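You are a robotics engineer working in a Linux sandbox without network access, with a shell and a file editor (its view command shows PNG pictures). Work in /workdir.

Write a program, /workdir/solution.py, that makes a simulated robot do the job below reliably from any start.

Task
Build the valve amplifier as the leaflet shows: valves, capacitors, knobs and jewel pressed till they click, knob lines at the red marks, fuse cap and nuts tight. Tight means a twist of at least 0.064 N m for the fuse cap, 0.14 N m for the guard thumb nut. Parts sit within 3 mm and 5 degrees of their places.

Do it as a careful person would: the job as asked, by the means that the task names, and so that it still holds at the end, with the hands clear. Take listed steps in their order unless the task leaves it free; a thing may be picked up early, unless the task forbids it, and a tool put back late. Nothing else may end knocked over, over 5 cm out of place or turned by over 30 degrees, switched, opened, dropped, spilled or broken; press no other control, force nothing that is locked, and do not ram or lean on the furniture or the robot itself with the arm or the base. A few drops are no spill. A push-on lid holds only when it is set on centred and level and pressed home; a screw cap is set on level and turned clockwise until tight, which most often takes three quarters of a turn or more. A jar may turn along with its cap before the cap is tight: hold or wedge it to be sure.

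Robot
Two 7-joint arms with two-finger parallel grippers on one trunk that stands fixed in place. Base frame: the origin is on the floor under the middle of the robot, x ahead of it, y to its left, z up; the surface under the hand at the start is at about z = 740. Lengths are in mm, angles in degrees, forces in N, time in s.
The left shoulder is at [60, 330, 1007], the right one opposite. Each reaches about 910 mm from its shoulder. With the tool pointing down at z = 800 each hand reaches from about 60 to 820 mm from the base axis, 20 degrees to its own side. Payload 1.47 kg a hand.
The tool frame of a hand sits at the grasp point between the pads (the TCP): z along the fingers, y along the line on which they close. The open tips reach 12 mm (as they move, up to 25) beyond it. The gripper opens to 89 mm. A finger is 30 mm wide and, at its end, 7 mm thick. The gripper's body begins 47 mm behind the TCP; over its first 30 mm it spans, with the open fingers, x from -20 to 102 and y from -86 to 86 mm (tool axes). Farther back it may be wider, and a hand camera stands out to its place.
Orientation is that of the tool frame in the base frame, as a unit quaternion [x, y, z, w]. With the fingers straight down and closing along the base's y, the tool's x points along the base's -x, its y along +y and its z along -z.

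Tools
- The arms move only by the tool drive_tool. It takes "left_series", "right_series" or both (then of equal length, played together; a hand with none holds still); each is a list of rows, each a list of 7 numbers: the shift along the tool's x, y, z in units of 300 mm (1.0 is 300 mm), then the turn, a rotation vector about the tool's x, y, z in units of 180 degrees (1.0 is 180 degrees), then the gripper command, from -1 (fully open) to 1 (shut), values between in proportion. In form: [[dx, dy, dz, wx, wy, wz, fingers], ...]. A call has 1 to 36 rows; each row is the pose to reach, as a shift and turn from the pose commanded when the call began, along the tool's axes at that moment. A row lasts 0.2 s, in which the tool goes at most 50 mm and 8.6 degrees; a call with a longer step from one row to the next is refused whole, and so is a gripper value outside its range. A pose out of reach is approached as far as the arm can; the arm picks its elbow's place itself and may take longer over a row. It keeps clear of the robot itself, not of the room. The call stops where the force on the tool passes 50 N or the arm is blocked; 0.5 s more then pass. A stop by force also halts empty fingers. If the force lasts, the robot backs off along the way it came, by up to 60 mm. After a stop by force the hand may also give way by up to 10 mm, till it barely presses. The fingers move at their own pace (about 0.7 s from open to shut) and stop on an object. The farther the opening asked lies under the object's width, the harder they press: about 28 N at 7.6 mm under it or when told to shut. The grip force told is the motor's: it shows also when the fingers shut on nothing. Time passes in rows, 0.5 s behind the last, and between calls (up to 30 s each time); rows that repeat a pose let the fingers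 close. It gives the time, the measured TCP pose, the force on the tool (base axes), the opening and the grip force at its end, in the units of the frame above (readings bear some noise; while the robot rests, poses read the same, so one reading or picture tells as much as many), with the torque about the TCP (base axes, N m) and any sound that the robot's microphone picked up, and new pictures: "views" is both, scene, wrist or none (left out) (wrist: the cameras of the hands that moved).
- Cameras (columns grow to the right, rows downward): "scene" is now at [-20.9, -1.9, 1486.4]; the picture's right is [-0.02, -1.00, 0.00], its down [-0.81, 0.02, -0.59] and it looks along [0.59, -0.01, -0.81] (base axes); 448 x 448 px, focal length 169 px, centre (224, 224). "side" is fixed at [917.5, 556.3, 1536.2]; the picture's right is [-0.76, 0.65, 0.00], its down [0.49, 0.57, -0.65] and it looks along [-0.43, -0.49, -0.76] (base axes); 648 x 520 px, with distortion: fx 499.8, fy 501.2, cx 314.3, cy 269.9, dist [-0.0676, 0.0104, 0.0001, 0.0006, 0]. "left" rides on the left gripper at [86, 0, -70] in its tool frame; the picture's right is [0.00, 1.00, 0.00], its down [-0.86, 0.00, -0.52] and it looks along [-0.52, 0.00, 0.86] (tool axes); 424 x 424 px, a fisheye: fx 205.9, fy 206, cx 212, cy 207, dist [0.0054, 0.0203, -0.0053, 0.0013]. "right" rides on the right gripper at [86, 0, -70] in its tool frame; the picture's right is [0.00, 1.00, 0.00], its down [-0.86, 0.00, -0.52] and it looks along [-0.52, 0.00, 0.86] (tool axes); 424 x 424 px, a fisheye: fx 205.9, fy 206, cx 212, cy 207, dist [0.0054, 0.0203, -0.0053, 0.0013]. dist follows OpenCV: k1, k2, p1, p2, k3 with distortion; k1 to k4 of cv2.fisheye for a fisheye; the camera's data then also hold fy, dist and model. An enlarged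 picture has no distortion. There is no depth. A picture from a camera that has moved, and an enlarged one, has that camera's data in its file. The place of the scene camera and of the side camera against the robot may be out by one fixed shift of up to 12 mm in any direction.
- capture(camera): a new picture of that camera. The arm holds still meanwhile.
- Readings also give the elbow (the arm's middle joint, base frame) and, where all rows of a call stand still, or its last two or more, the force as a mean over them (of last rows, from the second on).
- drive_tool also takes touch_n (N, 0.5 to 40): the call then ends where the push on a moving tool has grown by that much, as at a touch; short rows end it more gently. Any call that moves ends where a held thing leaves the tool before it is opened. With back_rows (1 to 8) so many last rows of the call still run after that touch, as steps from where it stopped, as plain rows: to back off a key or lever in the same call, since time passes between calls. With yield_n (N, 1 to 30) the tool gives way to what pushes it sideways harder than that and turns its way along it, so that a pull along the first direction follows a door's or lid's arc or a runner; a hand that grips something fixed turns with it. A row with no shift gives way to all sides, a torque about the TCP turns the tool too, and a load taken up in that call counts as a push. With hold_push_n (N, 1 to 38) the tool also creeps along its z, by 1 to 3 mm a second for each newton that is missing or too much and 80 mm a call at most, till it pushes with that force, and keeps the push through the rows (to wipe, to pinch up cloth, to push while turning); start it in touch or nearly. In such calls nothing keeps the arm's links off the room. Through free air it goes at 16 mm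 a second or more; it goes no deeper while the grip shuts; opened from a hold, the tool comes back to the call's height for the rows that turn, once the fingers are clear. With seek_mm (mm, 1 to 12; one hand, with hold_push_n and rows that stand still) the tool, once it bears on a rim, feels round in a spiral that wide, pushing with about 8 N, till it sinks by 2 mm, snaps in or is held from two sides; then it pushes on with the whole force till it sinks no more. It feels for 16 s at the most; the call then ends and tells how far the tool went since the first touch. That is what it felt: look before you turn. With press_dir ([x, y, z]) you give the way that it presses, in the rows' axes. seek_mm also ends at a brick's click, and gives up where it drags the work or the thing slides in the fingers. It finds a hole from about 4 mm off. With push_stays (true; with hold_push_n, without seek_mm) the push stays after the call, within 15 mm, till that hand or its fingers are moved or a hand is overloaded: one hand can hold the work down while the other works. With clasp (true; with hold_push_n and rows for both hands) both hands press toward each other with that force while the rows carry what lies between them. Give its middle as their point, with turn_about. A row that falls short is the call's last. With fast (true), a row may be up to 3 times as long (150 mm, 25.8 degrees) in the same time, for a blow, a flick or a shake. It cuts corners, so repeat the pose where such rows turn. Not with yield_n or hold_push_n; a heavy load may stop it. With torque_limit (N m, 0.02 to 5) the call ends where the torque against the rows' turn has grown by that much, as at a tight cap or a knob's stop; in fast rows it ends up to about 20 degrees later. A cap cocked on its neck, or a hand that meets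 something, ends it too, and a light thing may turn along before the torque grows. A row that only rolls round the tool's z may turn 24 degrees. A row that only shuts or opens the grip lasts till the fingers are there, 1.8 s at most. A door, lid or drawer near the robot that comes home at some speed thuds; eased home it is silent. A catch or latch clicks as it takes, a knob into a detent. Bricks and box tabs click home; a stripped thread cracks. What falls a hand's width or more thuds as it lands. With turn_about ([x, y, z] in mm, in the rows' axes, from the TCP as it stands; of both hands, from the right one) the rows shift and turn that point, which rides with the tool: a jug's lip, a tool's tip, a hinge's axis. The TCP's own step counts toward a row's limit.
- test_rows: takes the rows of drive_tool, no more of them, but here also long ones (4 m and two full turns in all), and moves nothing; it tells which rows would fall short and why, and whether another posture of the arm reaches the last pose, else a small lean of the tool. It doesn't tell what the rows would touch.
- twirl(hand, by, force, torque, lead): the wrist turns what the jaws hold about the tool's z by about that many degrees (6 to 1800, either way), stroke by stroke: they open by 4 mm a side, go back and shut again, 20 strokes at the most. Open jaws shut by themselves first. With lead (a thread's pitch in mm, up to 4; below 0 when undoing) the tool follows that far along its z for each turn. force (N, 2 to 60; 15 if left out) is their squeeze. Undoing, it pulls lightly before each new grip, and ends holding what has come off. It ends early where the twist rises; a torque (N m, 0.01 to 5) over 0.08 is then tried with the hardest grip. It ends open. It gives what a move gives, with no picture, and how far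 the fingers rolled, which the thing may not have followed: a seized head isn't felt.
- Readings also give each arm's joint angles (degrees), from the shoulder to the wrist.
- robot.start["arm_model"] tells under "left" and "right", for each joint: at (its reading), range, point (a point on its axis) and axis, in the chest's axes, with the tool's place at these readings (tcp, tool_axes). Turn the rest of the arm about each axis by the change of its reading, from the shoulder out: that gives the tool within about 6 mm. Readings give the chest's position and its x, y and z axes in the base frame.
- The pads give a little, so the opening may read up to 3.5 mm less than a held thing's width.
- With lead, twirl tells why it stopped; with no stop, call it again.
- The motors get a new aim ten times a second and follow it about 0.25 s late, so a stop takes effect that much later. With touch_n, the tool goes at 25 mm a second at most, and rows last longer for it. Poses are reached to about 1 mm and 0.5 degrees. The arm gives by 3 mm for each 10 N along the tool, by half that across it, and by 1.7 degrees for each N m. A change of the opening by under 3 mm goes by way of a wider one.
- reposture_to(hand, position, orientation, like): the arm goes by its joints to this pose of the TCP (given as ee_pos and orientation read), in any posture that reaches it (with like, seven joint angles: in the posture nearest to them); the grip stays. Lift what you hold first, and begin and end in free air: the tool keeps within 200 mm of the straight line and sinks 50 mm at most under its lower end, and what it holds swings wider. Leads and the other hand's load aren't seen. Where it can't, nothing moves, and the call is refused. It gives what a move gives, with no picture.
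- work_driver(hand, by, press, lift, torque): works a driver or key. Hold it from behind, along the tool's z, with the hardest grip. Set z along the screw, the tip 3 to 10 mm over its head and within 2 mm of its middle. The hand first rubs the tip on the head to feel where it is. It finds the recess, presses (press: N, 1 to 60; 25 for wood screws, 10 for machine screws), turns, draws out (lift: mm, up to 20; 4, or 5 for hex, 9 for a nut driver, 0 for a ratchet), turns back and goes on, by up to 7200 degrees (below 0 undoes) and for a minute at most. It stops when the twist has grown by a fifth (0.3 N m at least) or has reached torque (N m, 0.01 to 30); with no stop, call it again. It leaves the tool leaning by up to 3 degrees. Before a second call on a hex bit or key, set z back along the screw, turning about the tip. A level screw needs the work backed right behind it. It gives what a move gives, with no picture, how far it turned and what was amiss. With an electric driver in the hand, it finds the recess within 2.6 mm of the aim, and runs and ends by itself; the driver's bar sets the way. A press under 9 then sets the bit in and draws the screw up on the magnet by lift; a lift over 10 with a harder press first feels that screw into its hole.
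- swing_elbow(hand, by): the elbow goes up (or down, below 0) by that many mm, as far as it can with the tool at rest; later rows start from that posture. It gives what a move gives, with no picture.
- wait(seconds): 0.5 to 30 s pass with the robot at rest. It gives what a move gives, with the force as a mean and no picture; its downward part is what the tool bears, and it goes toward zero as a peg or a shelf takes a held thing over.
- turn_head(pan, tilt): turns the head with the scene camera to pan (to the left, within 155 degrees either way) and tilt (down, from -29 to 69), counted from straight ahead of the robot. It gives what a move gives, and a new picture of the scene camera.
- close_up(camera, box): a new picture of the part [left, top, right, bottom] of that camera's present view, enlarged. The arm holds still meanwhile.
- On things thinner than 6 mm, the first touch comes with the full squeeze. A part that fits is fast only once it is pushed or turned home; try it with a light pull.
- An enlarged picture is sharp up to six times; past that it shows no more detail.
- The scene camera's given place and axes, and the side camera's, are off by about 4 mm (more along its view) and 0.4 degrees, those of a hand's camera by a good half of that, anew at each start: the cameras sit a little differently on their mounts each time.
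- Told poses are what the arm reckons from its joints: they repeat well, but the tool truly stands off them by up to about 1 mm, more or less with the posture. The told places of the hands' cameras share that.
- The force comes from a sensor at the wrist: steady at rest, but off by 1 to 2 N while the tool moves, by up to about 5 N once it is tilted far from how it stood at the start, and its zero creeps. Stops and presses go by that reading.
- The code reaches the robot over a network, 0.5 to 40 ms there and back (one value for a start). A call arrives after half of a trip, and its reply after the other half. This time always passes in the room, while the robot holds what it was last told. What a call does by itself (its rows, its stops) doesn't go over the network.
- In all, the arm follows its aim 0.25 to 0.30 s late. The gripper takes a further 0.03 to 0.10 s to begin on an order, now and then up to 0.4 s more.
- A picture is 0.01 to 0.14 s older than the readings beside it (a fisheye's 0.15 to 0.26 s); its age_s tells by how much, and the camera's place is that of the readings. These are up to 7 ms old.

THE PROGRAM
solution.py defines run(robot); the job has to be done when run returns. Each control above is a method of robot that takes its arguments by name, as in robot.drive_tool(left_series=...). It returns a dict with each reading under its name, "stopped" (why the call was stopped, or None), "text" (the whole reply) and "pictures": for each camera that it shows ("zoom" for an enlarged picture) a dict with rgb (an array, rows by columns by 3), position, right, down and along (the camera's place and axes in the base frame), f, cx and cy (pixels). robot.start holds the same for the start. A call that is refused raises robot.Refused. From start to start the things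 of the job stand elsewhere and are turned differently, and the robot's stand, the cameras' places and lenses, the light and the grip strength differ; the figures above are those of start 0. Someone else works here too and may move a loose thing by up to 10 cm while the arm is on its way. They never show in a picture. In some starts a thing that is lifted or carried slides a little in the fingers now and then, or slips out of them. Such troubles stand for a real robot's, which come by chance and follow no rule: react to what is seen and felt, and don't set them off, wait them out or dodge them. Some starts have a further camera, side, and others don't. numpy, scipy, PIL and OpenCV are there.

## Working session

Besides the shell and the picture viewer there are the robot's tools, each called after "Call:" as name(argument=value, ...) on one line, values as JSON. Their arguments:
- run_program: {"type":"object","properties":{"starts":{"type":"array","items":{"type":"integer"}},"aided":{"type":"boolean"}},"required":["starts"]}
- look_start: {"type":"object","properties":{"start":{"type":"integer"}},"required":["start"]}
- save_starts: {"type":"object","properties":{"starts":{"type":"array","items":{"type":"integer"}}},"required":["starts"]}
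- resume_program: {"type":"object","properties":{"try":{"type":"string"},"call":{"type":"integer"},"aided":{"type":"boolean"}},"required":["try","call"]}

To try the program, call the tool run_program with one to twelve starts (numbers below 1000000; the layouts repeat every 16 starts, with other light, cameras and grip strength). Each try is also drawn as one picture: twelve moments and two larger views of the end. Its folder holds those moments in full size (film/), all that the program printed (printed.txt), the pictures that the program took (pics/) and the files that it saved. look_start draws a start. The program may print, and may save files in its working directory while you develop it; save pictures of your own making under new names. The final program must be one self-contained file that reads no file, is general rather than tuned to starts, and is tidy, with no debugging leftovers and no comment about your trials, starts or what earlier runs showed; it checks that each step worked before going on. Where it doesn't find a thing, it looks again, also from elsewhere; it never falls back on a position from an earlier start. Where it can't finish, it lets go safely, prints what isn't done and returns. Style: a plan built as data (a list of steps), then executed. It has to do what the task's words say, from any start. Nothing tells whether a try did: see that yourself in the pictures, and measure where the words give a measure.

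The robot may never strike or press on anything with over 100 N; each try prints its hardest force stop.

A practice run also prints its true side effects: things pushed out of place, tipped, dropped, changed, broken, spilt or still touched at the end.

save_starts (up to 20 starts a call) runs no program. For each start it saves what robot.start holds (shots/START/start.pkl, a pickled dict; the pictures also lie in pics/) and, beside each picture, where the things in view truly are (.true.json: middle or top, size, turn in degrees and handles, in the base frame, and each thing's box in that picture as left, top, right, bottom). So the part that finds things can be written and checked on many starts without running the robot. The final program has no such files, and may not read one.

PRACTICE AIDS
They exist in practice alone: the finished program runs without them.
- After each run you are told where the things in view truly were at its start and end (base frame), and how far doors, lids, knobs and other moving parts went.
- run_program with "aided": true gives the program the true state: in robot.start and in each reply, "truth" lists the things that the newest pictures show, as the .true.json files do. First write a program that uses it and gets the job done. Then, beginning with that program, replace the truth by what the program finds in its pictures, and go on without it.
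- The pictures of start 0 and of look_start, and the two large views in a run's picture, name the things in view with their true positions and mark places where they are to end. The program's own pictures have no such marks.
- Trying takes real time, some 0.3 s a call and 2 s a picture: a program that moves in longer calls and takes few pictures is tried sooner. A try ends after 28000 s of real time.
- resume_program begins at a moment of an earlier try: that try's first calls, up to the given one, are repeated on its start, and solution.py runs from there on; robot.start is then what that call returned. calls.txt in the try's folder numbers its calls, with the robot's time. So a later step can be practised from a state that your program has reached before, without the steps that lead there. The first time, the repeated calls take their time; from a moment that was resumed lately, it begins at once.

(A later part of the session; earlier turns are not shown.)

```bash
cd /workdir && cat src/f_search.py src/g_bench.py
```

```text
# ---------------------------------------------------------------- searching the pictures

CELL = 3.0
GRID = np.dstack(np.broadcast_arrays(np.arange(180, 1100, CELL)[:, None], np.arange(-720, 720, CELL), TABLE))


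def cell_of(point):
    cells = np.clip(np.rint((point - GRID[0, 0])[..., :2] / CELL), 0, np.subtract(GRID.shape[:2], 1)).astype(int)
    return cells[..., 0], cells[..., 1]


def lying(shape, middle, direction):
    """The pose of a round part on its side, the top toward this bearing."""
    return standing(*middle, direction) @ turn(y=90) @ shift(z=-shape.size[2] / 2)


def from_above(view, image, height):
    """An image of this view laid on a level plane over the table, and where it shows that plane."""
    pixels = view.project(GRID + height * UP)
    return sample(image, pixels), view.shows(pixels)


def search_flat(shape, views, floor, count=3):
    """The likeliest poses of a shape with a flat top, by its edges on that top."""
    height, field, seen = shape.size[2], 0.0, 1.0
    for view in views:
        image, shown = from_above(view, cv2.GaussianBlur(view.toned(shape.tone), (0, 0), 1.5), floor + height)
        field, seen = field + slopes(image, 0.8) * shown[..., None], seen + shown
    field = np.float32(field / seen[..., None])
    points, _, outward, shown, _, signs = shape.lines.transpose(1, 0, 2)
    keep = (shown[:, 2] > 0) & (abs(points[:, 2] - height) < 12)
    half, found = int(np.hypot(*shape.size[:2]) / 2 / CELL) + 2, []
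    for yaw in range(0, 360, 3):
        kernel = np.zeros((2 * half + 1, 2 * half + 1, 2), np.float32)
        cells = np.rint(apply(turn(z=yaw), points[keep])[:, :2] / CELL).astype(int) + half
        np.add.at(kernel, tuple(cells.T), apply(turn(z=yaw), outward * signs)[keep, 1::-1])
        scores = cv2.matchTemplate(field, kernel, cv2.TM_CCORR)
        best = np.unravel_index(scores.argmax(), scores.shape)
        found.append((scores[best], standing(*GRID[half:, half:][best][:2], TABLE + floor, yaw)))
    poses = []
    for _, pose in sorted(found, key=lambda entry: -entry[0]):
        if all(np.linalg.norm(pose[:3, 3] - other[:3, 3]) > 15 or pose[:3, 0] @ other[:3, 0] < 0.9 for other in poses):
            poses.append(pose)
    return poses[:count]


def disc(radius):
    across = 2 * round(radius / CELL) + 1
    return cv2.getStructuringElement(cv2.MORPH_ELLIPSE, (across, across))


def beyond(pose, size, points):
    """How far points lie outside the footprint of a box."""
    return (abs(apply(inverse(pose), points)[..., :2]) - np.array(size[:2]) / 2).max(-1)


def within(pose, size, margin=0.0, points=GRID):
    return beyond(pose, size, points) < margin


def bare_table(views):
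    """Where some view shows the wood, which has the warmer half of the colours."""
    bare = np.zeros(GRID.shape[:2], bool)
    for hand in {view.hand for view in views}:
        laid = [from_above(view, view.colours, 0.0) for view in views if view.hand is hand]
        colours = np.concatenate([image[shown] for image, shown in laid])
        warmth = colours[:, 0] - colours[:, 2]
        wood = np.median(colours[warmth >= np.median(warmth)], 0)
        for image, shown in laid:
            red, green, blue = np.moveaxis(image - wood, 2, 0)
            bare |= shown & (abs(red - blue) < 0.15) & (abs(red - green) < 0.07) & (abs(green + 0.1) < 0.6)
    return bare


def standing_out(tone, views, height, radius):
    """By how much this tone changes round each place at this height, in the view where it changes least."""
    least = np.full(GRID.shape[:2], np.inf)
    for view in views:
        across = 2 * round(radius * view.f / (view.camera[2, 3] - TABLE - height)) + 1
        contrast = cv2.morphologyEx(view.toned(tone), cv2.MORPH_GRADIENT, np.ones((across, across)))
        contrast, shown = from_above(view, contrast, height)
        least[shown] = np.minimum(least, contrast)[shown]
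    return np.where(np.isfinite(least), least, 0.0)


def agreement(shape, pose, shifts, views, fields):
    """How well the pictures' edges agree with the shape's, for each of these shifts of the pose."""
    total, count = np.zeros(len(shifts)), 25.0
    for view in views:
        points, across, signs = edges_seen(shape, pose, view)
        if tilt_of(pose) < 30:
            points, across, signs = points[signs != 0], across[signs != 0], signs[signs != 0]
        ways = unit(view.project(points + across) - view.project(points))
        pixels = view.project(shifts[:, None] + points)
        shown, fall = view.shows(pixels), (sample(fields[view], pixels) * ways).sum(2)
        total += (np.where(signs, fall * signs, abs(fall) - 0.2) * shown).sum(1)
        count = count + shown.sum(1)
    return total / count


def search_round(shape, views, floors, allowed, count, on_side=False):
    """The likeliest poses of a round part, upright or on its side."""
    radius, height = shape.size[0] / 2, shape.size[2]
    fields = {view: slopes(view.toned(shape.tone), 1.5 * view.f / (view.camera[2, 3] - TABLE), 0.9) for view in views}
    attitudes = [lying(shape, radius * UP, direction) for direction in range(0, 360, 15)] if on_side else [shift()]
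    probe = radius if on_side else height - shape.dome
    level = floors.max() - TRAY_FLOOR / 2
    cells = allowed & (standing_out(shape.tone, views, level + probe, radius + 3) > min(radius / 25, 0.2))
    places = GRID[cells] + floors[cells][:, None] * UP
    _, patches = np.unique(places[:, :2] // 45, axis=0, return_inverse=True)
    found = []
    for patch in np.unique(patches):
        group = places[patches == patch]
        middle = group.mean(0)
        near = [view for view in views if view.shows(view.project(group + probe * UP)).any()]
        for attitude in attitudes:
            scores = agreement(shape, shift(*middle) @ attitude, group - middle, near, fields)
            found += [(scores[k], shift(*group[k]) @ attitude) for k in np.argsort(-scores)[:1 if on_side else 20]]
    best = []
    for score, pose in sorted(found, key=lambda entry: -entry[0]):
        if score < 0.07 or len(best) == count:
            break
        if all(abs(apply(pose - other, [0 * UP, height * UP])).max() > 7 for other in best):
            best.append(pose)
    return best
# ---------------------------------------------------------------- what is where

WIDE = (12, 9, 9, 6, 6, 4, 3, 2, 1.5, 1)
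CLOSE = (6, 4, 3, 2, 1.5, 1)


@dataclass(eq=False)
class Part:
    """A part and its pose. tumbled tells that it may have fallen, and lie any way up."""
    kind: Kind
    pose: np.ndarray
    seated: bool = False
    tumbled: bool = False

    @property
    def middle(self):
        return apply(self.pose, UP * self.kind.shape.size[2] / 2)

    @property
    def upright(self):
        return tilt_of(self.pose) < 30

    @property
    def lying(self):
        return 30 <= tilt_of(self.pose) < 150

    def points(self):
        return apply(self.pose, self.kind.shape.surface())

    def footprint(self, margin):
        x, y, z = self.kind.shape.size
        if self.lying:
            return within(standing(*self.middle, bearing(self.pose[:3, 2])), (z, x), margin)
        return span(GRID, self.middle) < x / 2 + margin if self.kind.round else within(self.pose, (x, y), margin)

    def foot_shown(self, pose, views):
        """What the pictures say for or against the foot being where this pose has it."""
        foot = self.kind.foot
        if isinstance(foot, Flat):
            views = [view for view in views if unit(pose[:3, 3] - view.camera[:3, 3]) @ pose[:3, 2] > 0.15]
        return support(foot, pose, views) - 0.2 if foot and views else 0.0

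    def refit(self, views, windows, least):
        """Tells how well these pictures bear the part out, and corrects its pose if that is more than the least.

        A lying part may point either way, and the plate looks much the same some slots along.
        Both may also rest with one end on something.
        """
        shape, free = self.kind.shape, self.lying or not self.kind.round
        poses = [self.pose]
        if self.lying:
            poses.append(self.pose @ shift(z=shape.sections[0][1] + shape.size[2]) @ turn(y=180))
        poses = [fit(shape, pose, views, (5, 5, 0.15, 0, 0, 8 * free), windows) for pose in poses]
        if self.kind is PLATE:
            poses = [poses[0] @ shift(x=slots * SLOT_PITCH) for slots in range(-4, 5)]
        pose = max(poses, key=lambda pose: support(shape, pose, views) + self.foot_shown(pose, views))
        found = support(shape, pose, views)
        if len(views) > 1 and found < 0.6 and (self.kind is PLATE or self.lying):
            propped = fit(shape, pose, views, (8, 8, 10, 10, 10, 8), np.geomspace(3 + max(shape.size) / 12, 2, 10))
            if (rival := support(shape, propped, views) - 0.1) > found:
                found, pose = rival, propped
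        if found > least:
            self.pose = pose
        return found

    def find_attitude(self, views, floor):
        """Finds out whether a round part stands on this floor, on its foot or its top, or lies on it."""
        shape, place = self.kind.shape, np.array([*self.middle[:2], floor])
        poses = [self.pose, shift(*place)] + [shift(*place + shape.size[2] * UP) @ turn(y=180)] * bool(self.kind.foot)
        poses += [lying(shape, place + shape.size[0] / 2 * UP, direction) for direction in range(0, 180, 30)]
        rivals = [Part(self.kind, pose) for pose in poses]
        log('attitudes', *[f'{r.refit(views, WIDE, 0):.2f}{r.foot_shown(r.pose, views):+.2f}@{tilt_of(r.pose):.0f}' for r in [Part(self.kind, pose) for pose in poses]])
        self.pose = max(rivals, key=lambda rival: rival.refit(views, WIDE, 0)
                        + rival.foot_shown(rival.pose, views) / 2).pose

    def find_mark(self, views):
        """Turns the pose till its mark lies on that in the pictures. Tells whether one of them shows it clearly."""
        angles = np.arange(-180, 180, 2)
        scores = np.array([[support(self.kind.mark, self.pose @ turn(z=angle), [view]) for view in views]
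                           for angle in angles])
        total = scores.sum(1)
        off = wrap(angles - angles[total.argmax()])
        weights = np.maximum(total - total.max() / 2, 0) * (abs(off) < 15) + 1e-9
        if (best := scores.max(initial=0)) > 0.15:
            self.pose = self.pose @ turn(z=angles[total.argmax()] + np.average(off, weights=weights))
        return best > 0.33


def best_flat(shape, views, floor):
    poses = [fit(shape, pose, views, (9, 9, 0, 0, 0, 3), (8, 6, 4, 3, 2)) for pose in search_flat(shape, views, floor)]
    return max(poses, key=lambda pose: support(shape, pose, views))


class Bench:
    """The chassis, the trays, the parts, and the clutter round them.

    misses holds the parts that were not there for the fingers, each with the tool pose that tried to take it.
    stale tells that something is no longer where it was seen, and upset that something may have fallen.
    """

    def __init__(self, chassis):
        self.chassis, self.trays, self.clutter = chassis, [], None
        self.parts, self.misses, self.stale, self.upset = [], [], True, False

    def update(self, views):
        """Finds the trays, the clutter and the loose parts in pictures of the whole table.

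        The clearest parts are taken first, and unless something has fallen the upright before the lying.
        """
        self.trays = [best_flat(shape, views, 0) for shape in TRAYS]
        self.parts = [part for part in self.parts if part.seated or part.refit(views, (3, 2), 0.4) > 0.4]
        bare, deck = bare_table(views), [view.copy() for view in views if self.upset]
        for view, part in product(deck, self.parts):
            view.hide(part.points())
        for kind in (PLATE, COVER):
            self.find(kind, views, 0.25, deck=deck)
        self.clutter = self.unknown(bare)
        for view in views:
            view.hide(apply(self.chassis, corners((-135, 135, -92, 92, 30, DECK))))
        for kind in () if self.upset else KINDS:
            self.find(kind, views, 0.45, margin=12)
        for least, kind in product((0.36, 0.25), KINDS):
            self.find(kind, views, least, on_side=True, deck=deck)
        self.clutter, self.stale = self.unknown(bare), False

    def unknown(self, bare):
        """The large patches that are neither bare table nor a known thing."""
        known = within(self.chassis, CHASSIS.size, 12) | (self.floors(12) > 0) | self.taken(20)
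        patches = cv2.morphologyEx(np.uint8(~(bare | known)), cv2.MORPH_CLOSE, disc(21))
        _, labels, sizes, _ = cv2.connectedComponentsWithStats(cv2.morphologyEx(patches, cv2.MORPH_OPEN, disc(18)))
        return (labels > 0) & (sizes[labels, cv2.CC_STAT_AREA] * CELL ** 2 > 8000) & ~known

    def missing(self, kind):
        return sum(step.kind is kind for step in PLAN) - sum(part.kind is kind for part in self.parts)

    def loose(self, kind):
        return [part for part in self.parts if part.kind is kind and not part.seated]

    def lose(self, part):
        """Forgets a part that is not where it was taken to be."""
        self.parts.remove(part)
        self.stale = self.upset = True

    def missed(self, part):
        """The tool poses that failed to take a part of this kind at this place."""
        return [tool for old, tool in self.misses if old.kind is part.kind and span(old.middle, part.middle) < 15]

    def move_chassis(self, pose):
        for part in self.parts:
            if part.seated:
                part.pose = pose @ inverse(self.chassis) @ part.pose
        self.chassis = pose

    def floors(self, margin=0.0):
        """The height over the table of what a part would stand on."""
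        return TRAY_FLOOR * np.any([within(pose, shape.size, margin) for shape, pose in zip(TRAYS, self.trays)], 0)

    def floor_under(self, point):
        return TABLE + (DECK if within(self.chassis, CHASSIS.size, 0, point) else self.floors()[cell_of(point)])

    def taken(self, margin):
        return np.any([part.footprint(margin) for part in self.parts] + [np.zeros(GRID.shape[:2], bool)], 0)

    def candidates(self, kind, views, margin, on_side):
        """Poses in which the pictures may show a part of this kind, away from the clutter and from the known parts."""
        shape = kind.shape
        if kind is PLATE:
            return [pose for floor in (PLATE_RAILS, TRAY_FLOOR, 0) for pose in search_flat(shape, views, floor, 2)]
        if not kind.round:
            return [shift(z=self.floor_under(pose[:3, 3]) - pose[2, 3]) @ pose
                    for pose in search_flat(shape, views, TRAY_FLOOR / 2)]
        allowed = ~(self.taken(3) | within(self.chassis, CHASSIS.size, 5))
        allowed &= (cv2.dilate(np.uint8(self.clutter), disc(margin)) == 0) | (self.floors() > 0)
        poses = search_round(shape, views, self.floors(), allowed, 16)
        if on_side and (kind.tall or self.upset):
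            for outline, region in (shape, self.floors(-8) > 0), (kind.on_wood or shape, self.floors(8) == 0):
                poses += search_round(outline, views, self.floors(), allowed & region, 8, on_side=True)
        return poses

    def candidates_on_deck(self, kind, views):
        """Poses in which the pictures may show a part of this kind that has fallen on the chassis."""
        if not kind.round:
            return [pose for pose in search_flat(kind.shape, views, DECK)
                    if within(self.chassis, CHASSIS.size, 0, pose[:3, 3])]
        allowed = within(self.chassis, CHASSIS.size) & ~self.taken(3)
        return [pose for on_side in (False, True)
                for pose in search_round(kind.shape, views, DECK * allowed, allowed, 8, on_side)]

    def doubt(self, part):
        """What speaks against a part being there: that the fingers missed it, or that it is far from the work."""
        work = zip([CHASSIS, *TRAYS], [self.chassis, *self.trays])
        gap = min(beyond(pose, shape.size, part.middle) for shape, pose in work)
        return 0.08 * len(self.missed(part)) + max(gap - 150, 0) / 1000

    def find(self, kind, views, least, margin=0, on_side=False, deck=()):
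        """Adds the missing parts of a kind that have this support. deck holds the pictures to search the deck in."""
        if not self.missing(kind):
            return
        found = [(Part(kind, pose), views) for pose in self.candidates(kind, views, margin, on_side)]
        found += [(Part(kind, pose), deck) for pose in self.candidates_on_deck(kind, deck)] if deck else []
        scored = [(part.refit(seen, (6, 4, 3, 2)[kind.round:], least) - self.doubt(part), part, seen)
                  for part, seen in found]
        log('cands', kind.name, least, *[f'{s:.2f}{p.middle.round().astype(int)}{tilt_of(p.pose):.0f}' for s, p, _ in sorted(scored, key=lambda e: -e[0])[:4]])
        for score, part, seen in sorted(scored, key=lambda entry: -entry[0]):
            if score > least and self.missing(kind) and not self.taken(2)[cell_of(part.middle)]:
                if kind.mark and part.upright:
                    part.find_mark([view for view in seen if view.shows(view.project(part.middle[None]))[0]])
                part.tumbled = self.upset and kind.round
                self.parts.append(part)
                log('found', kind.name, round(score, 2), part.middle, 'up' if part.upright else 'lying', round(tilt_of(part.pose)))

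    def clutter_points(self):
        """The clutter, taken to rise away from the robot as the leaflet does."""
        depth = np.zeros(GRID.shape[:2])
        for row, cells in enumerate(self.clutter & np.maximum.accumulate(~self.clutter)):
            depth[row] = (depth[row - 1] + CELL) * cells
        points = GRID + np.minimum(10 + 1.8 * depth, 280)[..., None] * UP
        return points[::2, ::2][depth[::2, ::2] > 0]

    def obstacles(self, *without):
        """Points on all things but these parts."""
        points = [apply(self.chassis, CHASSIS_POINTS), self.clutter_points()]
        for shape, pose in zip(TRAYS, self.trays):
            shell = box_points(shape.size, 4)
            points += [apply(pose, shell[~within(np.eye(4), shape.size, -1, shell)]),
                       apply(pose, box_points((*shape.size[:2], TRAY_FLOOR), 12))]
        return np.concatenate(points + [part.points() for part in self.parts if part not in without])

    def free(self, cleared=False):
        """How far each place on the table is from anything outside the cleared places."""
        empty = ~(self.clutter | self.taken(0) | (self.floors() > 0) | within(self.chassis, CHASSIS.size)) | cleared
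        return CELL * cv2.distanceTransform(np.pad(np.uint8(empty), 1), cv2.DIST_L2, 5)[1:-1, 1:-1]

    def seat(self, step, facing=0.0):
        return self.chassis @ standing(*step.seat, facing)
```

```bash
cd /workdir && cat src/h_grasp.py
```

```text
# ---------------------------------------------------------------- choosing grasps

PLAY = 10.0
HOVER = 12.0


@dataclass
class Transfer:
    """A way to move a part: the hand, the part's pose in the tool frame, the width gripped, and where it goes."""
    hand: Hand
    grip: np.ndarray
    width: float
    goal: np.ndarray
    to_seat: bool
    cost: float


def pinching(point, yaw, lean, width, bite, offset=0.0):
    """The tool pose that has this point between the pads, bite from their tips and offset toward their lower side."""
    return downward(point, yaw, lean) @ shift(offset * np.sign(lean), 0, bite - tip_reach(width))


def ways_to_take(part):
    """Tool poses that take a part, with the width between the pads. A lying part is taken across or by its ends."""
    kind, (length, width, height) = part.kind, part.kind.shape.size
    if not part.upright:
        if part.lying:
            half, holds = width / 2, [(0.42, 0, width), (0.55, 0, width), (0.7, 0, width), (0.5, 90, height)]
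        else:
            half, holds = height / 2, [(0.5, yaw, width) for yaw in range(0, 180, 15)]
        raised = part.middle[2] - half > TABLE + TRAY_FLOOR / 2
        dip = np.clip(part.middle[2] - TABLE - TRAY_NESTS, 3.5, 9) if raised else 9
        dip = min(dip, max(half - 2.2, 1.4))
        for (share, yaw, across), side, lean in product(holds, (0, 180), range(-60, 61, 10)):
            sine, cosine = abs(np.sin(np.radians(lean))), np.cos(np.radians(lean))
            offset = 16 - min(8, dip)
            yield pinching(apply(part.pose, share * height * UP), bearing(part.pose[:3, 2]) + yaw + side, lean, across,
                           (dip - (16 - offset) * sine) / cosine, offset), across
        return
    tips = kind.tips if part.pose[2, 3] > TABLE + TRAY_RIM else max(kind.tips, 1.7)
    bite = min(12, (height - tips) / 2)
    for yaw, lean in product(range(0, 360, 15 if kind.round else 90), range(-20, 71, 10) if kind.round else [0]):
        across = length if yaw % 180 else width
        sine, cosine = abs(np.sin(np.radians(lean))), np.cos(np.radians(lean))
        offset = 8 * (height < 25)
        level = max(tips + bite, min(tips, 4) + bite * cosine + (16 - offset) * sine)
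        if across + PLAY < OPEN and (level < height - 2 or not lean):
            yield pinching(apply(part.pose, level * UP), yaw_of(part.pose) + yaw, lean, across, bite, offset), across


def clearance(tool, width, points):
    """The gap between these points and the gripper, on its way in along its axis."""
    boxes = np.array(gripper_boxes(width))
    low, high = boxes[:, 0::2] - (0, 0, 300), boxes[:, 1::2]
    local = apply(inverse(tool), points)
    local = local[(abs(local[:, :2] - (25, 0)) < 105).all(1) & (local[:, 2] < 45), None]
    return np.maximum(low - local, local - high).max(2).min(initial=20.0)


def in_the_way(tool, target, points):
    """How far these points reach into the camera's sight of a target."""
    sight = apply(tool, CAMERA_MOUNT[:3, 3]) - target
    rays = points[points[:, 2] > target[2] + 5] - target
    along = np.clip(rays @ unit(sight), 0, np.linalg.norm(sight))
    return 16 - np.linalg.norm(rays - along[:, None] * unit(sight), axis=1).min(initial=16.0)


def strain(hand, tool, width, points, lift=30.0):
    """How awkward this tool pose is; without bound if the arm cannot take it or would hit something."""
    reach, roll = min(hand.spare_reach(tool), hand.spare_reach(shift(z=lift) @ tool)), abs(hand.roll(tool))
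    lowest = apply(tool, gripper_corners(width))[:, 2].min()
    lean = 180 - tilt_of(tool)
    sideways = lean * (1 - heading(bearing(tool[:3, 3] - hand.shoulder)) @ heading(bearing(tool[:3, 2])))
    cramp = max(230 - span(hand.wrist(tool), hand.shoulder), 0)
    if reach < 4 or roll > 155 or lowest < TABLE + 1.5 or sideways > 55 or cramp > 80 or hand.bend(tool) < -82:
        return np.inf
    gap = clearance(tool, width + PLAY, points[points[:, 2] > lowest - 1])
    return 30 / gap + 20 / reach + 2 * (roll / 150) ** 4 + (lean + sideways + cramp) / 10 if gap > 1 else np.inf


def free_spots(room, hand, part, count=6):
    """Places on the bare table where this hand can comfortably set a part down and take it again."""
    reach = span(GRID, hand.shoulder)
    merit = np.minimum(room, 90) - abs(reach - 480) / 5 - abs(GRID[..., 1] - hand.sign * 150) / 15
    merit[(room < min(25 + part.kind.shape.size[0] / 2, 0.7 * room.max())) | (reach < 330) | (reach > 660)] = -np.inf
    spots = []
    while len(spots) < count and np.isfinite(merit.max()):
        spots.append(GRID[np.unravel_index(merit.argmax(), merit.shape)])
        merit[span(GRID, spots[-1]) < 70] = -np.inf
    return spots


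def takes_of(bench, hands, part, *without):
    """The clear ways to take a part, easiest first: cost, hand, the part's pose in the tool frame, and width."""
    points, missed = bench.obstacles(part, *without), bench.missed(part)
    near = points[span(points, part.middle) < 280]
    takes = [(cost + angle_between(hand.pose, tool) / 200 + in_the_way(tool @ shift(z=-40), part.middle, near) / 3
              + sum(15 for old in missed if angle_between(old, tool) < 25), hand, inverse(tool) @ part.pose, width)
             for hand in hands for tool, width in ways_to_take(part)
             if (cost := strain(hand, tool, width, near)) < np.inf]
    return sorted(takes, key=lambda take: take[0])


def best_transfer(takes, goals, points, steepest, lift=None, fall=0.0):
    """The easiest pair of a take and one of its goals.

    Seats are entered from this lift. Elsewhere the part may fall this far where the fingers touch the table first.
    """
    found, known = None, {}
    for cost, hand, grip, width in takes:
        if 180 - tilt_of(grip) > steepest or found and cost > found.cost:
            continue
        for extra, goal in goals(hand, grip):
            tool = goal @ inverse(grip)
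            key = hand, *np.round(tool[:3, :3], 1).flat, *np.round(tool[:3, 3] / 5)
            if key not in known:
                near = points[span(points, goal[:3, 3]) < 280]
                drop = np.clip(TABLE + 2 - apply(tool, gripper_corners(width))[:, 2].min(), 0, fall)
                known[key] = strain(hand, shift(z=drop) @ tool, width, near, lift or 30) + drop
                if lift and known[key] < np.inf:
                    known[key] += in_the_way(shift(z=lift) @ tool, goal[:3, 3] + lift * UP, near) / 2
            if cost + extra + known[key] < (found.cost if found else np.inf):
                found = Transfer(hand, grip, width, goal, bool(lift), cost + extra + known[key])
    return found


def plan_rest(bench, part, takes):
    """The best way to stand a part on a free spot, or else to lay it there."""
    room, points, surface = bench.free(), bench.obstacles(part), part.kind.shape.surface()
    radius, fall = part.kind.shape.size[0] / 2, 0 if part.kind.tall else 12
    spots = {hand: free_spots(room, hand, part) for hand in {take[1] for take in takes}}

    def places(hand, attitude, care):
        return [(rank / 3 + care * abs(swing), goal)
                for (rank, spot), swing in product(enumerate(spots[hand]), range(-180, 180, 30))
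                for goal in [standing(*spot, bearing(hand.shoulder - spot) + swing) @ attitude]
                if room[cell_of(apply(goal, surface))].min() > 6]

    def on_foot(hand, _):
        return upright[hand]

    def on_side(hand, grip):
        for quarter in (0,) if part.lying else (-90, 90):
            laid = Part(part.kind, part.pose @ inverse(grip) @ turn(y=quarter) @ grip)
            attitude = inverse(standing(*laid.middle - radius * UP, bearing(laid.pose[:3, 2]))) @ laid.pose
            yield from places(hand, attitude, 0.1)

    upright = {hand: places(hand, np.eye(4), 0) for hand in spots}
    found = best_transfer(takes, on_foot, points, 62, fall=fall)
    return found if found or part.upright else best_transfer(takes, on_side, points, 180, fall=fall)


def plan_transfer(bench, hands, part, step=None):
    """The best way to bring a part to a step's seat; failing that, to a free spot."""
    takes, found = takes_of(bench, hands, part), None
    if step:
        seats, steepest = [(0, bench.seat(step, facing)) for facing in step.facings], 1 if step.twist else 21
        found = best_transfer(takes, lambda *_: seats, bench.obstacles(part), steepest, step.entry + HOVER)
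    return found or plan_rest(bench, part, takes)


def blocker_of(bench, hands, part):
    """A loose neighbour that keeps the fingers from a part and can itself be set aside."""
    for other in sorted(bench.parts, key=lambda other: span(other.middle, part.middle))[1:5]:
        if not other.seated and takes_of(bench, hands, part, other) and plan_transfer(bench, hands, other):
            return other
    return None


def shortfall(hands, errands, way=0.0):
    """How far the worst of these places, shifted this way, is beyond the easy reach of the hand on its part's side."""
    return max([14 - min(hands, key=lambda hand: span(hand.shoulder, part.middle)).spare_reach(downward(place + way, 0))
                for part, place in errands] + [0.0])


def plan_way(bench, pose, size, drawback):
    """The shortest clear way to slide a box over the table that leaves little of this drawback."""
    room, outline = bench.free(cleared=within(pose, size, 3)), apply(pose, box_points((*size[:2], 0), 10))

    def cost(way):
        gap = room[cell_of(outline + np.linspace(0.25, 1, 4)[:, None, None] * way)].min()
        return np.linalg.norm(way) / 10 + drawback(way) + (300 / (gap + 3) if way.any() else 25)

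    ways = map(np.array, product(range(0, -261, -10), range(-90, 91, 10), [0]))
    return min((way for way in ways if not 0 < np.linalg.norm(way) < 25), key=cost)


def chassis_way(bench, hands, tolerated):
    """How to slide the chassis so that the hands reach its seats, and the parts that lie close beside it."""
    loose = [(part, step) for step in PLAN for part in bench.loose(step.kind)]
    errands = [(part, apply(bench.chassis, step.seat) + UP * (step.entry + HOVER + step.kind.tips + 25))
               for part, step in loose]
    hemmed = [part.middle for part in {part for part, _ in loose}
              if 0 < beyond(bench.chassis, CHASSIS.size, part.middle) < 45
              and not any(take[0] < 20 for take in takes_of(bench, hands, part))]
    if shortfall(hands, errands) < tolerated and not hemmed:
        return np.zeros(3)
    return plan_way(bench, bench.chassis, CHASSIS.size, lambda way: 2 * shortfall(hands, errands, way) + sum(
        5 * max(45 - beyond(bench.chassis, CHASSIS.size, middle - way), 0) for middle in hemmed))


def tray_way(bench, hands):
    """How to slide the plate's tray so that a hand reaches the plate."""
    errands = [(plate, plate.middle + 20 * UP) for plate in bench.loose(PLATE)
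               if within(bench.trays[0], TRAYS[0].size, 0, plate.middle)]
    if shortfall(hands, errands) < 6:
        return np.zeros(3)
    return plan_way(bench, bench.trays[0], TRAYS[0].size, lambda way: 10 * shortfall(hands, errands, way))


def plan_drag(hands, holds, points, middle, way):
    """The hand, tool pose and width that best draw a thing this way by one of its holds."""
    drags = []
    for hand, (tool, width) in product(hands, holds):
        cost = strain(hand, tool, width, points) + strain(hand, shift(*way) @ tool, width, apply(shift(*way), points))
        lever = abs(np.cross(tool[:3, 3] - middle, unit(way))[2])
        drags.append((cost + lever / 20 - 2 * abs(tool[:3, 1] @ unit(way)), hand, tool, width))
    cost, hand, tool, width = min(drags, key=lambda drag: drag[0])
    if cost == np.inf:
        raise Trouble('there is no way to take hold and draw')
    return hand, tool, width


def plan_chassis_drag(bench, hands, way):
    """The chassis is held by its transformer."""
    size = (66, 52) if bench.loose(COVER) else COVER.shape.size[:2]
    holds = [(bench.chassis @ pinching((0, 60, 78), yaw, lean, width, 12), width)
             for yaw, width in zip((90, 0, 270, 180), size * 2) for lean in range(0, 41, 10)]
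    points = bench.obstacles()
    gripped = within(bench.chassis @ shift(y=60), size, 2, points)
    return plan_drag(hands, holds, points[~gripped], bench.chassis[:3, 3], way)


def plan_tray_drag(bench, hands, way):
    """The plate's tray is held by its wall, with the finger tips on its floor."""
    tray, (length, width, _) = bench.trays[0], TRAYS[0].size
    holds = [(tray @ turn(z=side) @ pinching((along, half - 2, TRAY_FLOOR), yaw, 0, 4, 0), 4)
             for side, half in zip((0, 90, 180, 270), (width / 2, length / 2) * 2)
             for along, yaw in product(range(-80, 81, 20), (0, 180))]
    points = bench.obstacles()
    low = within(tray, TRAYS[0].size, 2, points) & (points[:, 2] < TABLE + TRAY_RIM + 1)
    return plan_drag(hands, holds, points[~low], tray[:3, 3], way)
```

```bash
cd /workdir && cat src/i_work.py src/j_main.py
```

```text
# ---------------------------------------------------------------- the work

SURVEY = [(410, 500, 12), (410, 300, 12), (410, 100, 12), (595, 100, 12), (595, 300, 12), (595, 500, 12),
          (760, 500, 23), (760, 300, 23), (760, 100, 23)]


class Builder:
    """Finds the things on the table and fits the parts."""

    def __init__(self, robot):
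        readings = dict(robot.start)
        self.hands = [Hand(robot, readings, side) for side in ('right', 'left')]
        self.troubles = Trouble, robot.Refused
        self.bench = self.tray_home = None
        self.survey_shifts = cycle((0, 50, -50))

    # ---- looking

    def park(self, hand):
        goal = downward((300, hand.sign * 560, 1080), hand.sign * 40)
        if span(hand.pose[:3, 3], goal[:3, 3]) > 30:
            hand.travel(goal)

    def use(self, hand):
        """Clears the other arm out of this one's way."""
        for other in self.hands:
            if other is not hand:
                self.park(other)

    def survey(self):
        """Pictures of the whole table from above, each time from other places. After a fall its near edge is added."""
        views, aside = [], next(self.survey_shifts)
        for hand, (x, y, lean) in product(self.hands, SURVEY):
            self.use(hand)
            hand.opening = 0
            hand.travel(camera_at((x, hand.sign * y + aside, 1140), 0, lean))
            rows = [x + 400 * np.tan(np.radians(lean - 12))]
            if self.bench and self.bench.upset and x == SURVEY[0][0]:
                rows.append(x - 150)
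            views += [hand.picture((row, hand.sign * y + aside + side, TABLE), 150)
                      for row, side in product(rows, (-110, 110))]
        return views

    def view_from(self, hand, target, side, height=1030.0, slant=22.0):
        """Brings the camera to look down on a target, from behind it or that far round to the side."""
        yaw = bearing(target - hand.shoulder) + side
        eye = target + (height - target[2]) * (UP + np.tan(np.radians(slant)) * heading(yaw))
        self.use(hand)
        hand.travel(camera_at(eye, yaw, 0))

    def calibrate(self, chassis, views):
        """Looks at the chassis from several sides, which tells where it is and how the cameras sit on the hands."""
        views = list(views)
        for hand, side in product(self.hands[::-1], (-150, -75, 0, 75)):
            hand.camera = CAMERA_MOUNT.copy()
            self.view_from(hand, apply(chassis, DECK * UP), side * hand.sign)
            views += [hand.picture(apply(chassis, (x, -5, DECK)), 85) for x in (-60, 60)]
        chassis = fit(CHASSIS, chassis, views, (9, 9, 0, 0, 0, 3), WIDE, hands=self.hands)
        log('calibrated', chassis[:3, 3], yaw_of(chassis), [support(CHASSIS, chassis, [v for v in views if v.hand is h]) for h in self.hands], [((inverse(CAMERA_MOUNT) @ h.camera)[:3, 3], turn_of(inverse(CAMERA_MOUNT) @ h.camera)) for h in self.hands])
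        if support(CHASSIS, chassis, views) < 0.6:
            raise Trouble('the chassis is not found')
        return chassis

    def take_stock(self):
        """Finds out where everything is."""
        views = self.survey()
        if self.bench:
            self.locate_chassis(views)
        else:
            self.bench = Bench(self.calibrate(search_flat(CHASSIS, views, 0)[0], views))
        self.bench.update(views)

    def refit_chassis(self, views, spread, windows):
        """Corrects the chassis' pose by pictures. Tells whether they bear it out."""
        bench = self.bench
        for view, part in product(views, bench.parts):
            if part is view.hand.load:
                view.hide(apply(view.tool @ view.hand.grip, part.kind.shape.surface()))
            elif part.seated:
                view.hide(part.points())
        pose = fit(CHASSIS, bench.chassis, views, (spread, spread, 0, 0, 0, spread / 5), windows)
        found = support(CHASSIS, pose, views) > 0.5
        log('chassis', (pose - bench.chassis)[:3, 3], round(wrap(yaw_of(pose) - yaw_of(bench.chassis)), 2), 'support', round(support(CHASSIS, pose, views), 2))
        if found:
            bench.move_chassis(pose)
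        return found

    def locate_chassis(self, views):
        """Finds the chassis in these pictures, where it was or elsewhere."""
        before = self.bench.chassis
        for pose in [before, *search_flat(CHASSIS, views, 0)]:
            self.bench.move_chassis(pose)
            if self.refit_chassis([view.copy() for view in views], 9, WIDE):
                return
        self.bench.move_chassis(before)
        self.bench.stale = True
        raise Trouble('the chassis is not found')

    def find_chassis(self):
        """Looks for the chassis round the place where it was, with an empty hand."""
        views, middle = [], apply(self.bench.chassis, DECK * UP)
        hand = min(self.hands, key=lambda hand: (bool(hand.load), span(hand.pose[:3, 3], middle)))
        for side in (-60, 60):
            self.view_from(hand, middle, side, height=1130, slant=5)
            views.append(hand.picture(middle, 210))
        self.locate_chassis(views)

    def sight_chassis(self, hand, seat):
        """Checks where the chassis is before the load goes to its seat; the plate is held aside to see past it."""
        views = []
        for aside in (-110, 110) if hand.load.kind is PLATE else (0,):
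            hand.travel(seat @ shift(y=aside) @ inverse(hand.grip))
            views.append(hand.picture(seat[:3, 3], 130))
        if not self.refit_chassis(views, 4, CLOSE):
            self.find_chassis()
            self.use(hand)

    # ---- drawing things into reach

    def drag(self, hand, tool, width, way):
        """Takes hold of something that stands on the table and slides it. Tells how far it went."""
        log('drag', hand.side, tool[:3, 3], width, way)
        self.use(hand)
        hand.opening = min(width + 2 * PLAY, OPEN)
        hand.travel(tool)
        try:
            self.close_in(hand, tool, width, 45)
        except Trouble:
            self.bench.stale = True
            raise
        start = hand.pose
        hand.nudge(way, step=6, rest=2)
        gone = (hand.pose - start)[:3, 3] * (1, 1, 0)
        self.let_go(hand, min(width + 2 * PLAY, OPEN), 45)
        return gone

    def draw_chassis(self):
        """Slides the chassis to where the hands can do their work."""
        bench = self.bench
        way = chassis_way(bench, self.hands, 25 if any(part.seated for part in bench.parts) else 10)
        if way.any():
            hand, tool, width = plan_chassis_drag(bench, self.hands, way)
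            bench.move_chassis(shift(*self.drag(hand, tool, width, way)) @ bench.chassis)
            self.find_chassis()

    def slide_tray(self, way):
        self.drag(*plan_tray_drag(self.bench, self.hands, way), way)
        self.bench.stale = True

    def draw_tray(self):
        """Slides the plate's tray to where a hand reaches the plate. Tells whether there was need to."""
        way = tray_way(self.bench, self.hands)
        if way.any():
            if self.tray_home is None:
                self.tray_home = self.bench.trays[0][:3, 3]
            self.slide_tray(way)
        return way.any()

    def return_tray(self):
        """Slides the plate's tray toward where it stood. Tells whether it is back there."""
        way = np.zeros(3) if self.tray_home is None else self.tray_home - self.bench.trays[0][:3, 3]
        if np.linalg.norm(way) < 20:
            return True
        self.slide_tray(way)
        return False

    # ---- taking parts and setting them down

    def close_in(self, hand, tool, width, depth):
        """Goes in along the fingers and shuts them on something of this width."""
        hand.go(tool @ shift(z=-depth))
        try:
            hand.go(tool, step=5, rest=1, touch_n=8)
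            hand.set_opening(0)
            if not max(width - 4.5, width / 2) < hand.width < width + 2.5:
                raise Trouble(f'the fingers shut to {hand.width} mm instead of {width} mm')
        except Trouble:
            self.let_go(hand, width + PLAY, depth)
            raise

    def let_go(self, hand, opening, depth):
        hand.load = None
        hand.set_opening(opening)
        hand.move(hand.pose @ shift(z=-depth), step=15)

    def choose(self, step):
        """The part to move next, with the step if it is that step's part and not just in the way."""
        bench = self.bench
        parts = sorted(bench.loose(step.kind), key=lambda part: (len(bench.missed(part)), part.middle[0]))
        for part in parts:
            if plan_transfer(bench, self.hands, part, step):
                return part, step
        for part in parts:
            if blocker := blocker_of(bench, self.hands, part):
                return blocker, None
        if not parts:
            bench.misses, bench.stale = [], True
            raise Trouble(f'no {step.kind.name} is found')
        self.give_up(parts[0], np.eye(4), 'is out of reach')

    def give_up(self, part, tool, reason):
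        """Notes that this tool pose failed to take a part, and has the part looked for anew."""
        self.bench.misses.append((part, tool))
        self.bench.lose(part)
        raise Trouble(f'the {part.kind.name} {reason}')

    def approach(self, part, step):
        """Plans how to move a part, and brings the hand over it."""
        transfer = plan_transfer(self.bench, self.hands, part, step)
        if not transfer:
            self.give_up(part, np.eye(4), 'is out of reach')
        self.use(transfer.hand)
        transfer.hand.opening = transfer.width + PLAY
        transfer.hand.travel(part.pose @ inverse(transfer.grip))
        return transfer

    def inspect(self, part, hand):
        """Pictures of a loose part from as many sides as it takes to tell its pose. Also tells whether they do."""
        kind, views, sides = part.kind, [], [hand.roll(hand.pose)]
        for look in range(4):
            if look:
                sides.append(max((-135, -70, 0, 70, 135), key=lambda side: abs(wrap(np.subtract(sides, side))).min()))
                self.view_from(hand, part.middle, sides[-1])
            views.append(hand.picture(part.middle, max(kind.shape.size) / 2 + 20))
            if part.tumbled and look < 2:
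                continue
            if part.tumbled:
                part.find_attitude(views, self.bench.floor_under(part.middle))
            before = part.pose  # dev
            seen, marked = part.refit(views, CLOSE, 0.3) > 0.3, kind.mark and part.upright
            log('confirm', kind.name, (part.pose - before)[:3, 3], 'support', round(support(kind.shape, part.pose, views), 2), part.pose[:3, 3])
            if look and not seen:
                self.give_up(part, np.eye(4), 'is not where it was seen')
            if seen and (look or part.upright and not marked) and (not marked or part.find_mark(views)):
                return views, True
        return views, False

    def pick(self, part, step):
        """Takes a part and lifts it a little. One whose mark does not show is taken to be set down in the open."""
        views, known = self.inspect(part, self.approach(part, step).hand)
        transfer = self.approach(part, step if known else None)
        hand, shape, tool = transfer.hand, part.kind.shape, part.pose @ inverse(transfer.grip)
        log('transfer', part.kind.name, hand.side, transfer.to_seat, round(transfer.cost, 1), 'lean', round(180 - tilt_of(tool)), round(180 - tilt_of(transfer.grip)), transfer.goal[:3, 3])
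        depth = max(-apply(inverse(tool), part.points())[:, 2].min() + tip_reach(transfer.width) + 12, 20)
        hand.go(tool @ shift(z=-depth), rest=2)
        views.append(hand.picture(part.middle, max(shape.size) / 2 + 15))
        before = part.pose  # dev
        part.refit(views, CLOSE, 0.3)
        if part.kind.mark and part.upright:
            part.find_mark(views)
        log('confirm last', part.kind.name, (part.pose - before)[:3, 3], round(wrap(yaw_of(part.pose) - yaw_of(before)), 1), 'support', round(support(shape, part.pose, views[-1:]), 2))
        if support(shape, part.pose, views[-1:]) < 0.2:
            self.give_up(part, tool, 'is not where it was seen')
        if angle_between(part.pose @ inverse(transfer.grip), tool) > 30:
            raise Trouble(f'the {part.kind.name} faces another way than it seemed to')
        try:
            self.close_in(hand, part.pose @ inverse(transfer.grip), transfer.width, depth)
        except Trouble as trouble:
            self.give_up(part, tool, f'is not in the grip: {trouble}')
        hand.load, hand.grip = part, inverse(hand.pose) @ part.pose
        hand.grip = shift(y=-apply(inverse(hand.pose), part.middle)[1]) @ hand.grip
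        hand.go(shift(z=25) @ hand.pose, step=8)
        return transfer

    def put_down(self, hand, goal):
        """Lowers the load onto a free spot till it or the fingers touch, and lets go."""
        part = hand.load
        hand.travel(goal @ inverse(hand.grip))
        hand.go(shift(z=60) @ goal @ inverse(hand.grip), step=25)
        self.lower(hand, shift(z=25) @ goal, 3)
        hand.nudge(-34 * UP, step=1, touch_n=3)
        if np.linalg.norm((hand.held - goal)[:3, 3]) > 30:
            raise Trouble(f'the {part.kind.name} does not get down to its spot')
        part.pose = shift(z=goal[2, 3] - hand.held[2, 3]) @ hand.held
        self.let_go(hand, hand.width + 2 * PLAY, 55)

    # ---- fitting parts

    def lower(self, hand, goal, step):
        """Lowers the load to this pose. Backs off if it touches sooner, as it does when it has slid in the fingers."""
        if hand.move(goal @ inverse(hand.grip), step, rest=2, touch_n=3) and not hand.clicked:
            hand.nudge(2 * step * UP + 2 * UP, rest=2)

    def follow_slide(self, hand, view):
        """Corrects the grip if the picture shows clearly that the load has slid in the fingers."""
        def shown(grip):
            return support(hand.load.kind.shape, view.tool @ grip, [view])

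        best = max((shift(x, 0, z) @ hand.grip for x, z in product(range(-9, 10), range(-4, 13))), key=shown)
        if shown(best) > max(shown(hand.grip) + 0.15, 0.45):
            log('slid', (best - hand.grip)[:3, 3], shown(best), shown(hand.grip))
            hand.grip = best

    def align(self, hand, goal):
        """Brings the load as exactly over this pose as the arm can."""
        hand.go(shift(z=(hand.held - goal)[2, 3]) @ goal @ inverse(hand.grip), rest=2)
        for _ in range(3):
            error = (goal - hand.held)[:3, 3] * (1, 1, 0)
            if abs(error).max() < 0.55:
                break
            hand.nudge(error * (abs(error) >= 0.55), rest=2)
        log('aligned', (hand.held - goal)[:3, 3], turn_of(hand.held @ inverse(goal)))

    def sink(self, hand, level, limit, rest_force):
        """Lowers the load's foot to this height, giving way sideways. Ends early at a click or at this push."""
        for count in range(60):
            force, way = hand.force - rest_force, hand.held[2, 3] - level
            log('   sink', round(hand.held[2, 3] - TABLE, 1), force)
            if way < 0.3 or force[2] > limit or hand.clicked:
                break
            aside = np.clip(0.3 * force * (abs(force) > 0.7), -0.8, 0.8) * (1, 1, 0)
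            if abs(force[:2]).max() > 2 + 0.2 * force[2] and count % 3 < 2:
                hand.nudge(aside, rest=1)
            elif way > 12 and np.linalg.norm(force) < 1.5:
                hand.nudge(aside - min(way - 6, 30) * UP, step=1.5, rest=1, touch_n=4)
            else:
                hand.nudge(aside - 1.5 * UP, rest=1)

    def enter(self, hand, mouth, limit, rest_force):
        """Lowers the load into its seat's mouth. If it bears on the rim, lifts it and tries a little to the side."""
        spots, wish = [np.array(spot) for spot in product(range(-2, 3), range(-2, 3), [0])], np.zeros(3)
        for _ in range(13):
            spots.sort(key=lambda spot: span(spot, wish) + 0.6 * np.linalg.norm(spot))
            self.align(hand, shift(*spots.pop(0)) @ mouth)
            self.sink(hand, mouth[2, 3] - 4, 2, rest_force)
            touch = hand.held[2, 3]
            self.sink(hand, mouth[2, 3] - 4, limit, rest_force)
            if hand.clicked or hand.held[2, 3] < max(mouth[2, 3] - 3.5, touch - 2):
                return
            wish = (hand.held - mouth)[:3, 3] + np.clip((hand.force - rest_force) / 1.5, -1, 1)
            log('feel', (hand.held - mouth)[:3, 3], hand.force - rest_force)
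            hand.nudge((4 + 0.7 * limit) * UP, rest=1)
        raise Trouble(f'the {hand.load.kind.name} does not go into its seat')

    def seat(self, transfer, step):
        """Brings the part over its seat, takes aim, and puts it home."""
        hand, part, bench = transfer.hand, transfer.hand.load, self.bench
        home, level = inverse(bench.chassis) @ transfer.goal, transfer.goal[2, 3]
        bite = part.kind.shape.size[2] - part.kind.tips

        def goal(lift):
            return shift(z=lift) @ bench.chassis @ home

        self.sight_chassis(hand, goal(step.entry))
        hand.travel(goal(step.entry + HOVER) @ inverse(hand.grip))
        hand.sounds.clear()
        self.lower(hand, goal(step.entry + HOVER), 3)
        rest_force = hand.force
        view = hand.picture(goal(step.entry)[:3, 3], 70)
        if step.kind is PLATE:
            self.follow_slide(hand, view)
        self.refit_chassis([view], 1, CLOSE[3:])
        log_load(self, hand)
        self.lower(hand, goal(step.entry + 2.5), 1)
        if not hand.clicked:
            self.enter(hand, goal(step.entry), min(step.push, 9), rest_force)
        self.sink(hand, level - 4, step.push, rest_force)
        if step.rock:
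            hand.drive([turn(z=step.rock * way) for way in (0.5, 1, 1, 1, 0, -1, -1, -1, -1, 0, 1, 1, 1, 1, 0.5, 0, 0)])
            self.sink(hand, level - 4, step.push + 4, rest_force)
        log('entered', (hand.held - goal(0))[:3, 3])
        if step.twist:
            self.screw(hand, step.twist, transfer.width, level)
        elif not hand.clicked if step.click else hand.held[2, 3] > level + 0.6 * bite:
            raise Trouble(f'the {step.kind.name} does not go home')
        log('seated', (hand.held - goal(0))[:3, 3], turn_of(hand.held @ inverse(goal(0))), hand.sounds)
        part.pose = goal(0)
        self.let_go(hand, transfer.width + PLAY, max(bite + 10, 25))
        if step.click and not hand.clicked:
            raise Trouble(f'the {step.kind.name} came off again')
        if step.kind is PLATE:
            self.check_place(hand, part)
        part.seated = True
        log_after(self, hand, part, step)

    def check_place(self, hand, part):
        """Looks whether a part lies where it was let go. The plate can tip in the fingers without being felt."""
        place = part.middle
        self.view_from(hand, place, 0, height=1130, slant=5)
        seen = part.refit([hand.picture(place, 150)], CLOSE, 0.25) > 0.25
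        log('check', part.middle - place, part.refit([hand.picture(place, 150)], CLOSE, 0.25))
        if not seen or span(part.middle, place) > 5:
            raise Trouble(f'the {part.kind.name} is not in its place')

    def screw(self, hand, twist, width, level):
        """Turns the load clockwise, stroke by stroke, down toward this height till it takes this twist."""
        name, points = hand.load.kind.name, self.bench.obstacles(hand.load)
        hold = shift(*(hand.held - hand.pose)[:2, 3], level - hand.held[2, 3]) @ hand.pose

        def room(way, most):
            fits = [strain(hand, hold @ turn(z=way * angle), width, points, 0) < 15 for angle in range(10, most, 10)]
            return 10 * (fits + [False]).index(False)

        def takes(torque, step, **options):
            """Takes a new grip and makes one stroke. Tells whether the twist rose to this torque."""
            hand.set_opening(width + PLAY)
            for lift in (2, 0):
                hand.move(hold @ turn(z=-back) @ shift(z=-lift), rest=1)
            hand.set_opening(0)
            stopped = hand.spin(min(back + ahead, 33 * step), step, rest=2, torque_limit=torque, **options)
            log('twist', round(torque, 3), round(turn_of(inverse(hold) @ hand.pose)[2] + back), hand.read('gripper_force'), stopped)
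            return 'torque' in (stopped or '')

        ahead, snug = room(1, 100), 0.5 * twist + 0.025
        back = room(-1, 180 - ahead)
        log('room', back, ahead)
        hand.spin(ahead, 6, rest=2, torque_limit=snug, hold_push_n=3)
        for _ in range(3600 // max(back + ahead, 60)):
            if takes(snug, 6, hold_push_n=3) and takes(twist + 0.02, 3):
                takes(1.25 * twist + 0.03, 3)
                return
        if hand.nudge(12 * UP, step=1, touch_n=6):
            self.let_go(hand, width + PLAY, 30)
            raise Defeat(f'the {name} is on its thread but does not get tight')
        raise Trouble(f'the {name} does not take its thread')

    def install(self, step):
        """Brings a step's part nearer to being fitted. Tells whether it is fitted now."""
        self.draw_chassis()
        if step.kind is PLATE and self.draw_tray():
            return False
        transfer = self.pick(*self.choose(step))
        if transfer.to_seat:
            self.seat(transfer, step)
        else:
            self.put_down(transfer.hand, transfer.goal)
        return transfer.to_seat

    # ---- getting over troubles

    def free_hand(self, hand, attempt):
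        """Gets a hand clear and sets its load down: on a free spot, else where it came from, else just there."""
        if hand.dropped:
            self.bench.lose(hand.load)
            hand.load = None
        if hand.load and attempt > 1:
            self.bench.lose(hand.load)
            hand.load = None
            hand.nudge((TABLE - hand.pose[2, 3]) * UP, step=8, touch_n=4)
            self.let_go(hand, hand.width + 2 * PLAY, 55)
        elif hand.load:
            self.use(hand)
            rest = plan_rest(self.bench, hand.load, [(0, hand, hand.grip, hand.width)])
            self.put_down(hand, rest.goal if rest and not attempt and hand.load.kind is not PLATE else hand.load.pose)
        hand.rise()

    def recover(self):
        for hand, attempt in product(self.hands, range(4)):
            with suppress(*self.troubles):
                self.free_hand(hand, attempt)

    def persist(self, work, *arguments):
        """Repeats a piece of work till it tells that it is done, looking anew whenever things have moved."""
        for _ in range(14):
            try:
                log('STEP', [a.kind.name for a in arguments], self.hands[0].readings['clock'])
                if not self.bench or self.bench.stale:
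                    self.take_stock()
                if work(*arguments):
                    return
            except self.troubles as trouble:
                print(f'starting over: {trouble}')
                log('TROUBLE', trouble)
                self.recover()
        raise Defeat('it did not work after many tries')


def run(robot):
    builder = Builder(robot)
    assembly = [(f'fit a {step.kind.name}', builder.install, step) for step in PLAN]
    tidying = [('put the tray back', builder.return_tray)]
    for tasks in assembly, tidying:
        try:
            while tasks:
                builder.persist(*tasks[0][1:])
                tasks.pop(0)
        except Defeat as defeat:
            print(f'Giving up: {defeat}. Not done:', ', '.join(task[0] for task in tasks))
            builder.recover()
    for hand in builder.hands:
        with suppress(*builder.troubles):
            builder.park(hand)
    if not assembly:
        print('The amplifier is built.')
```

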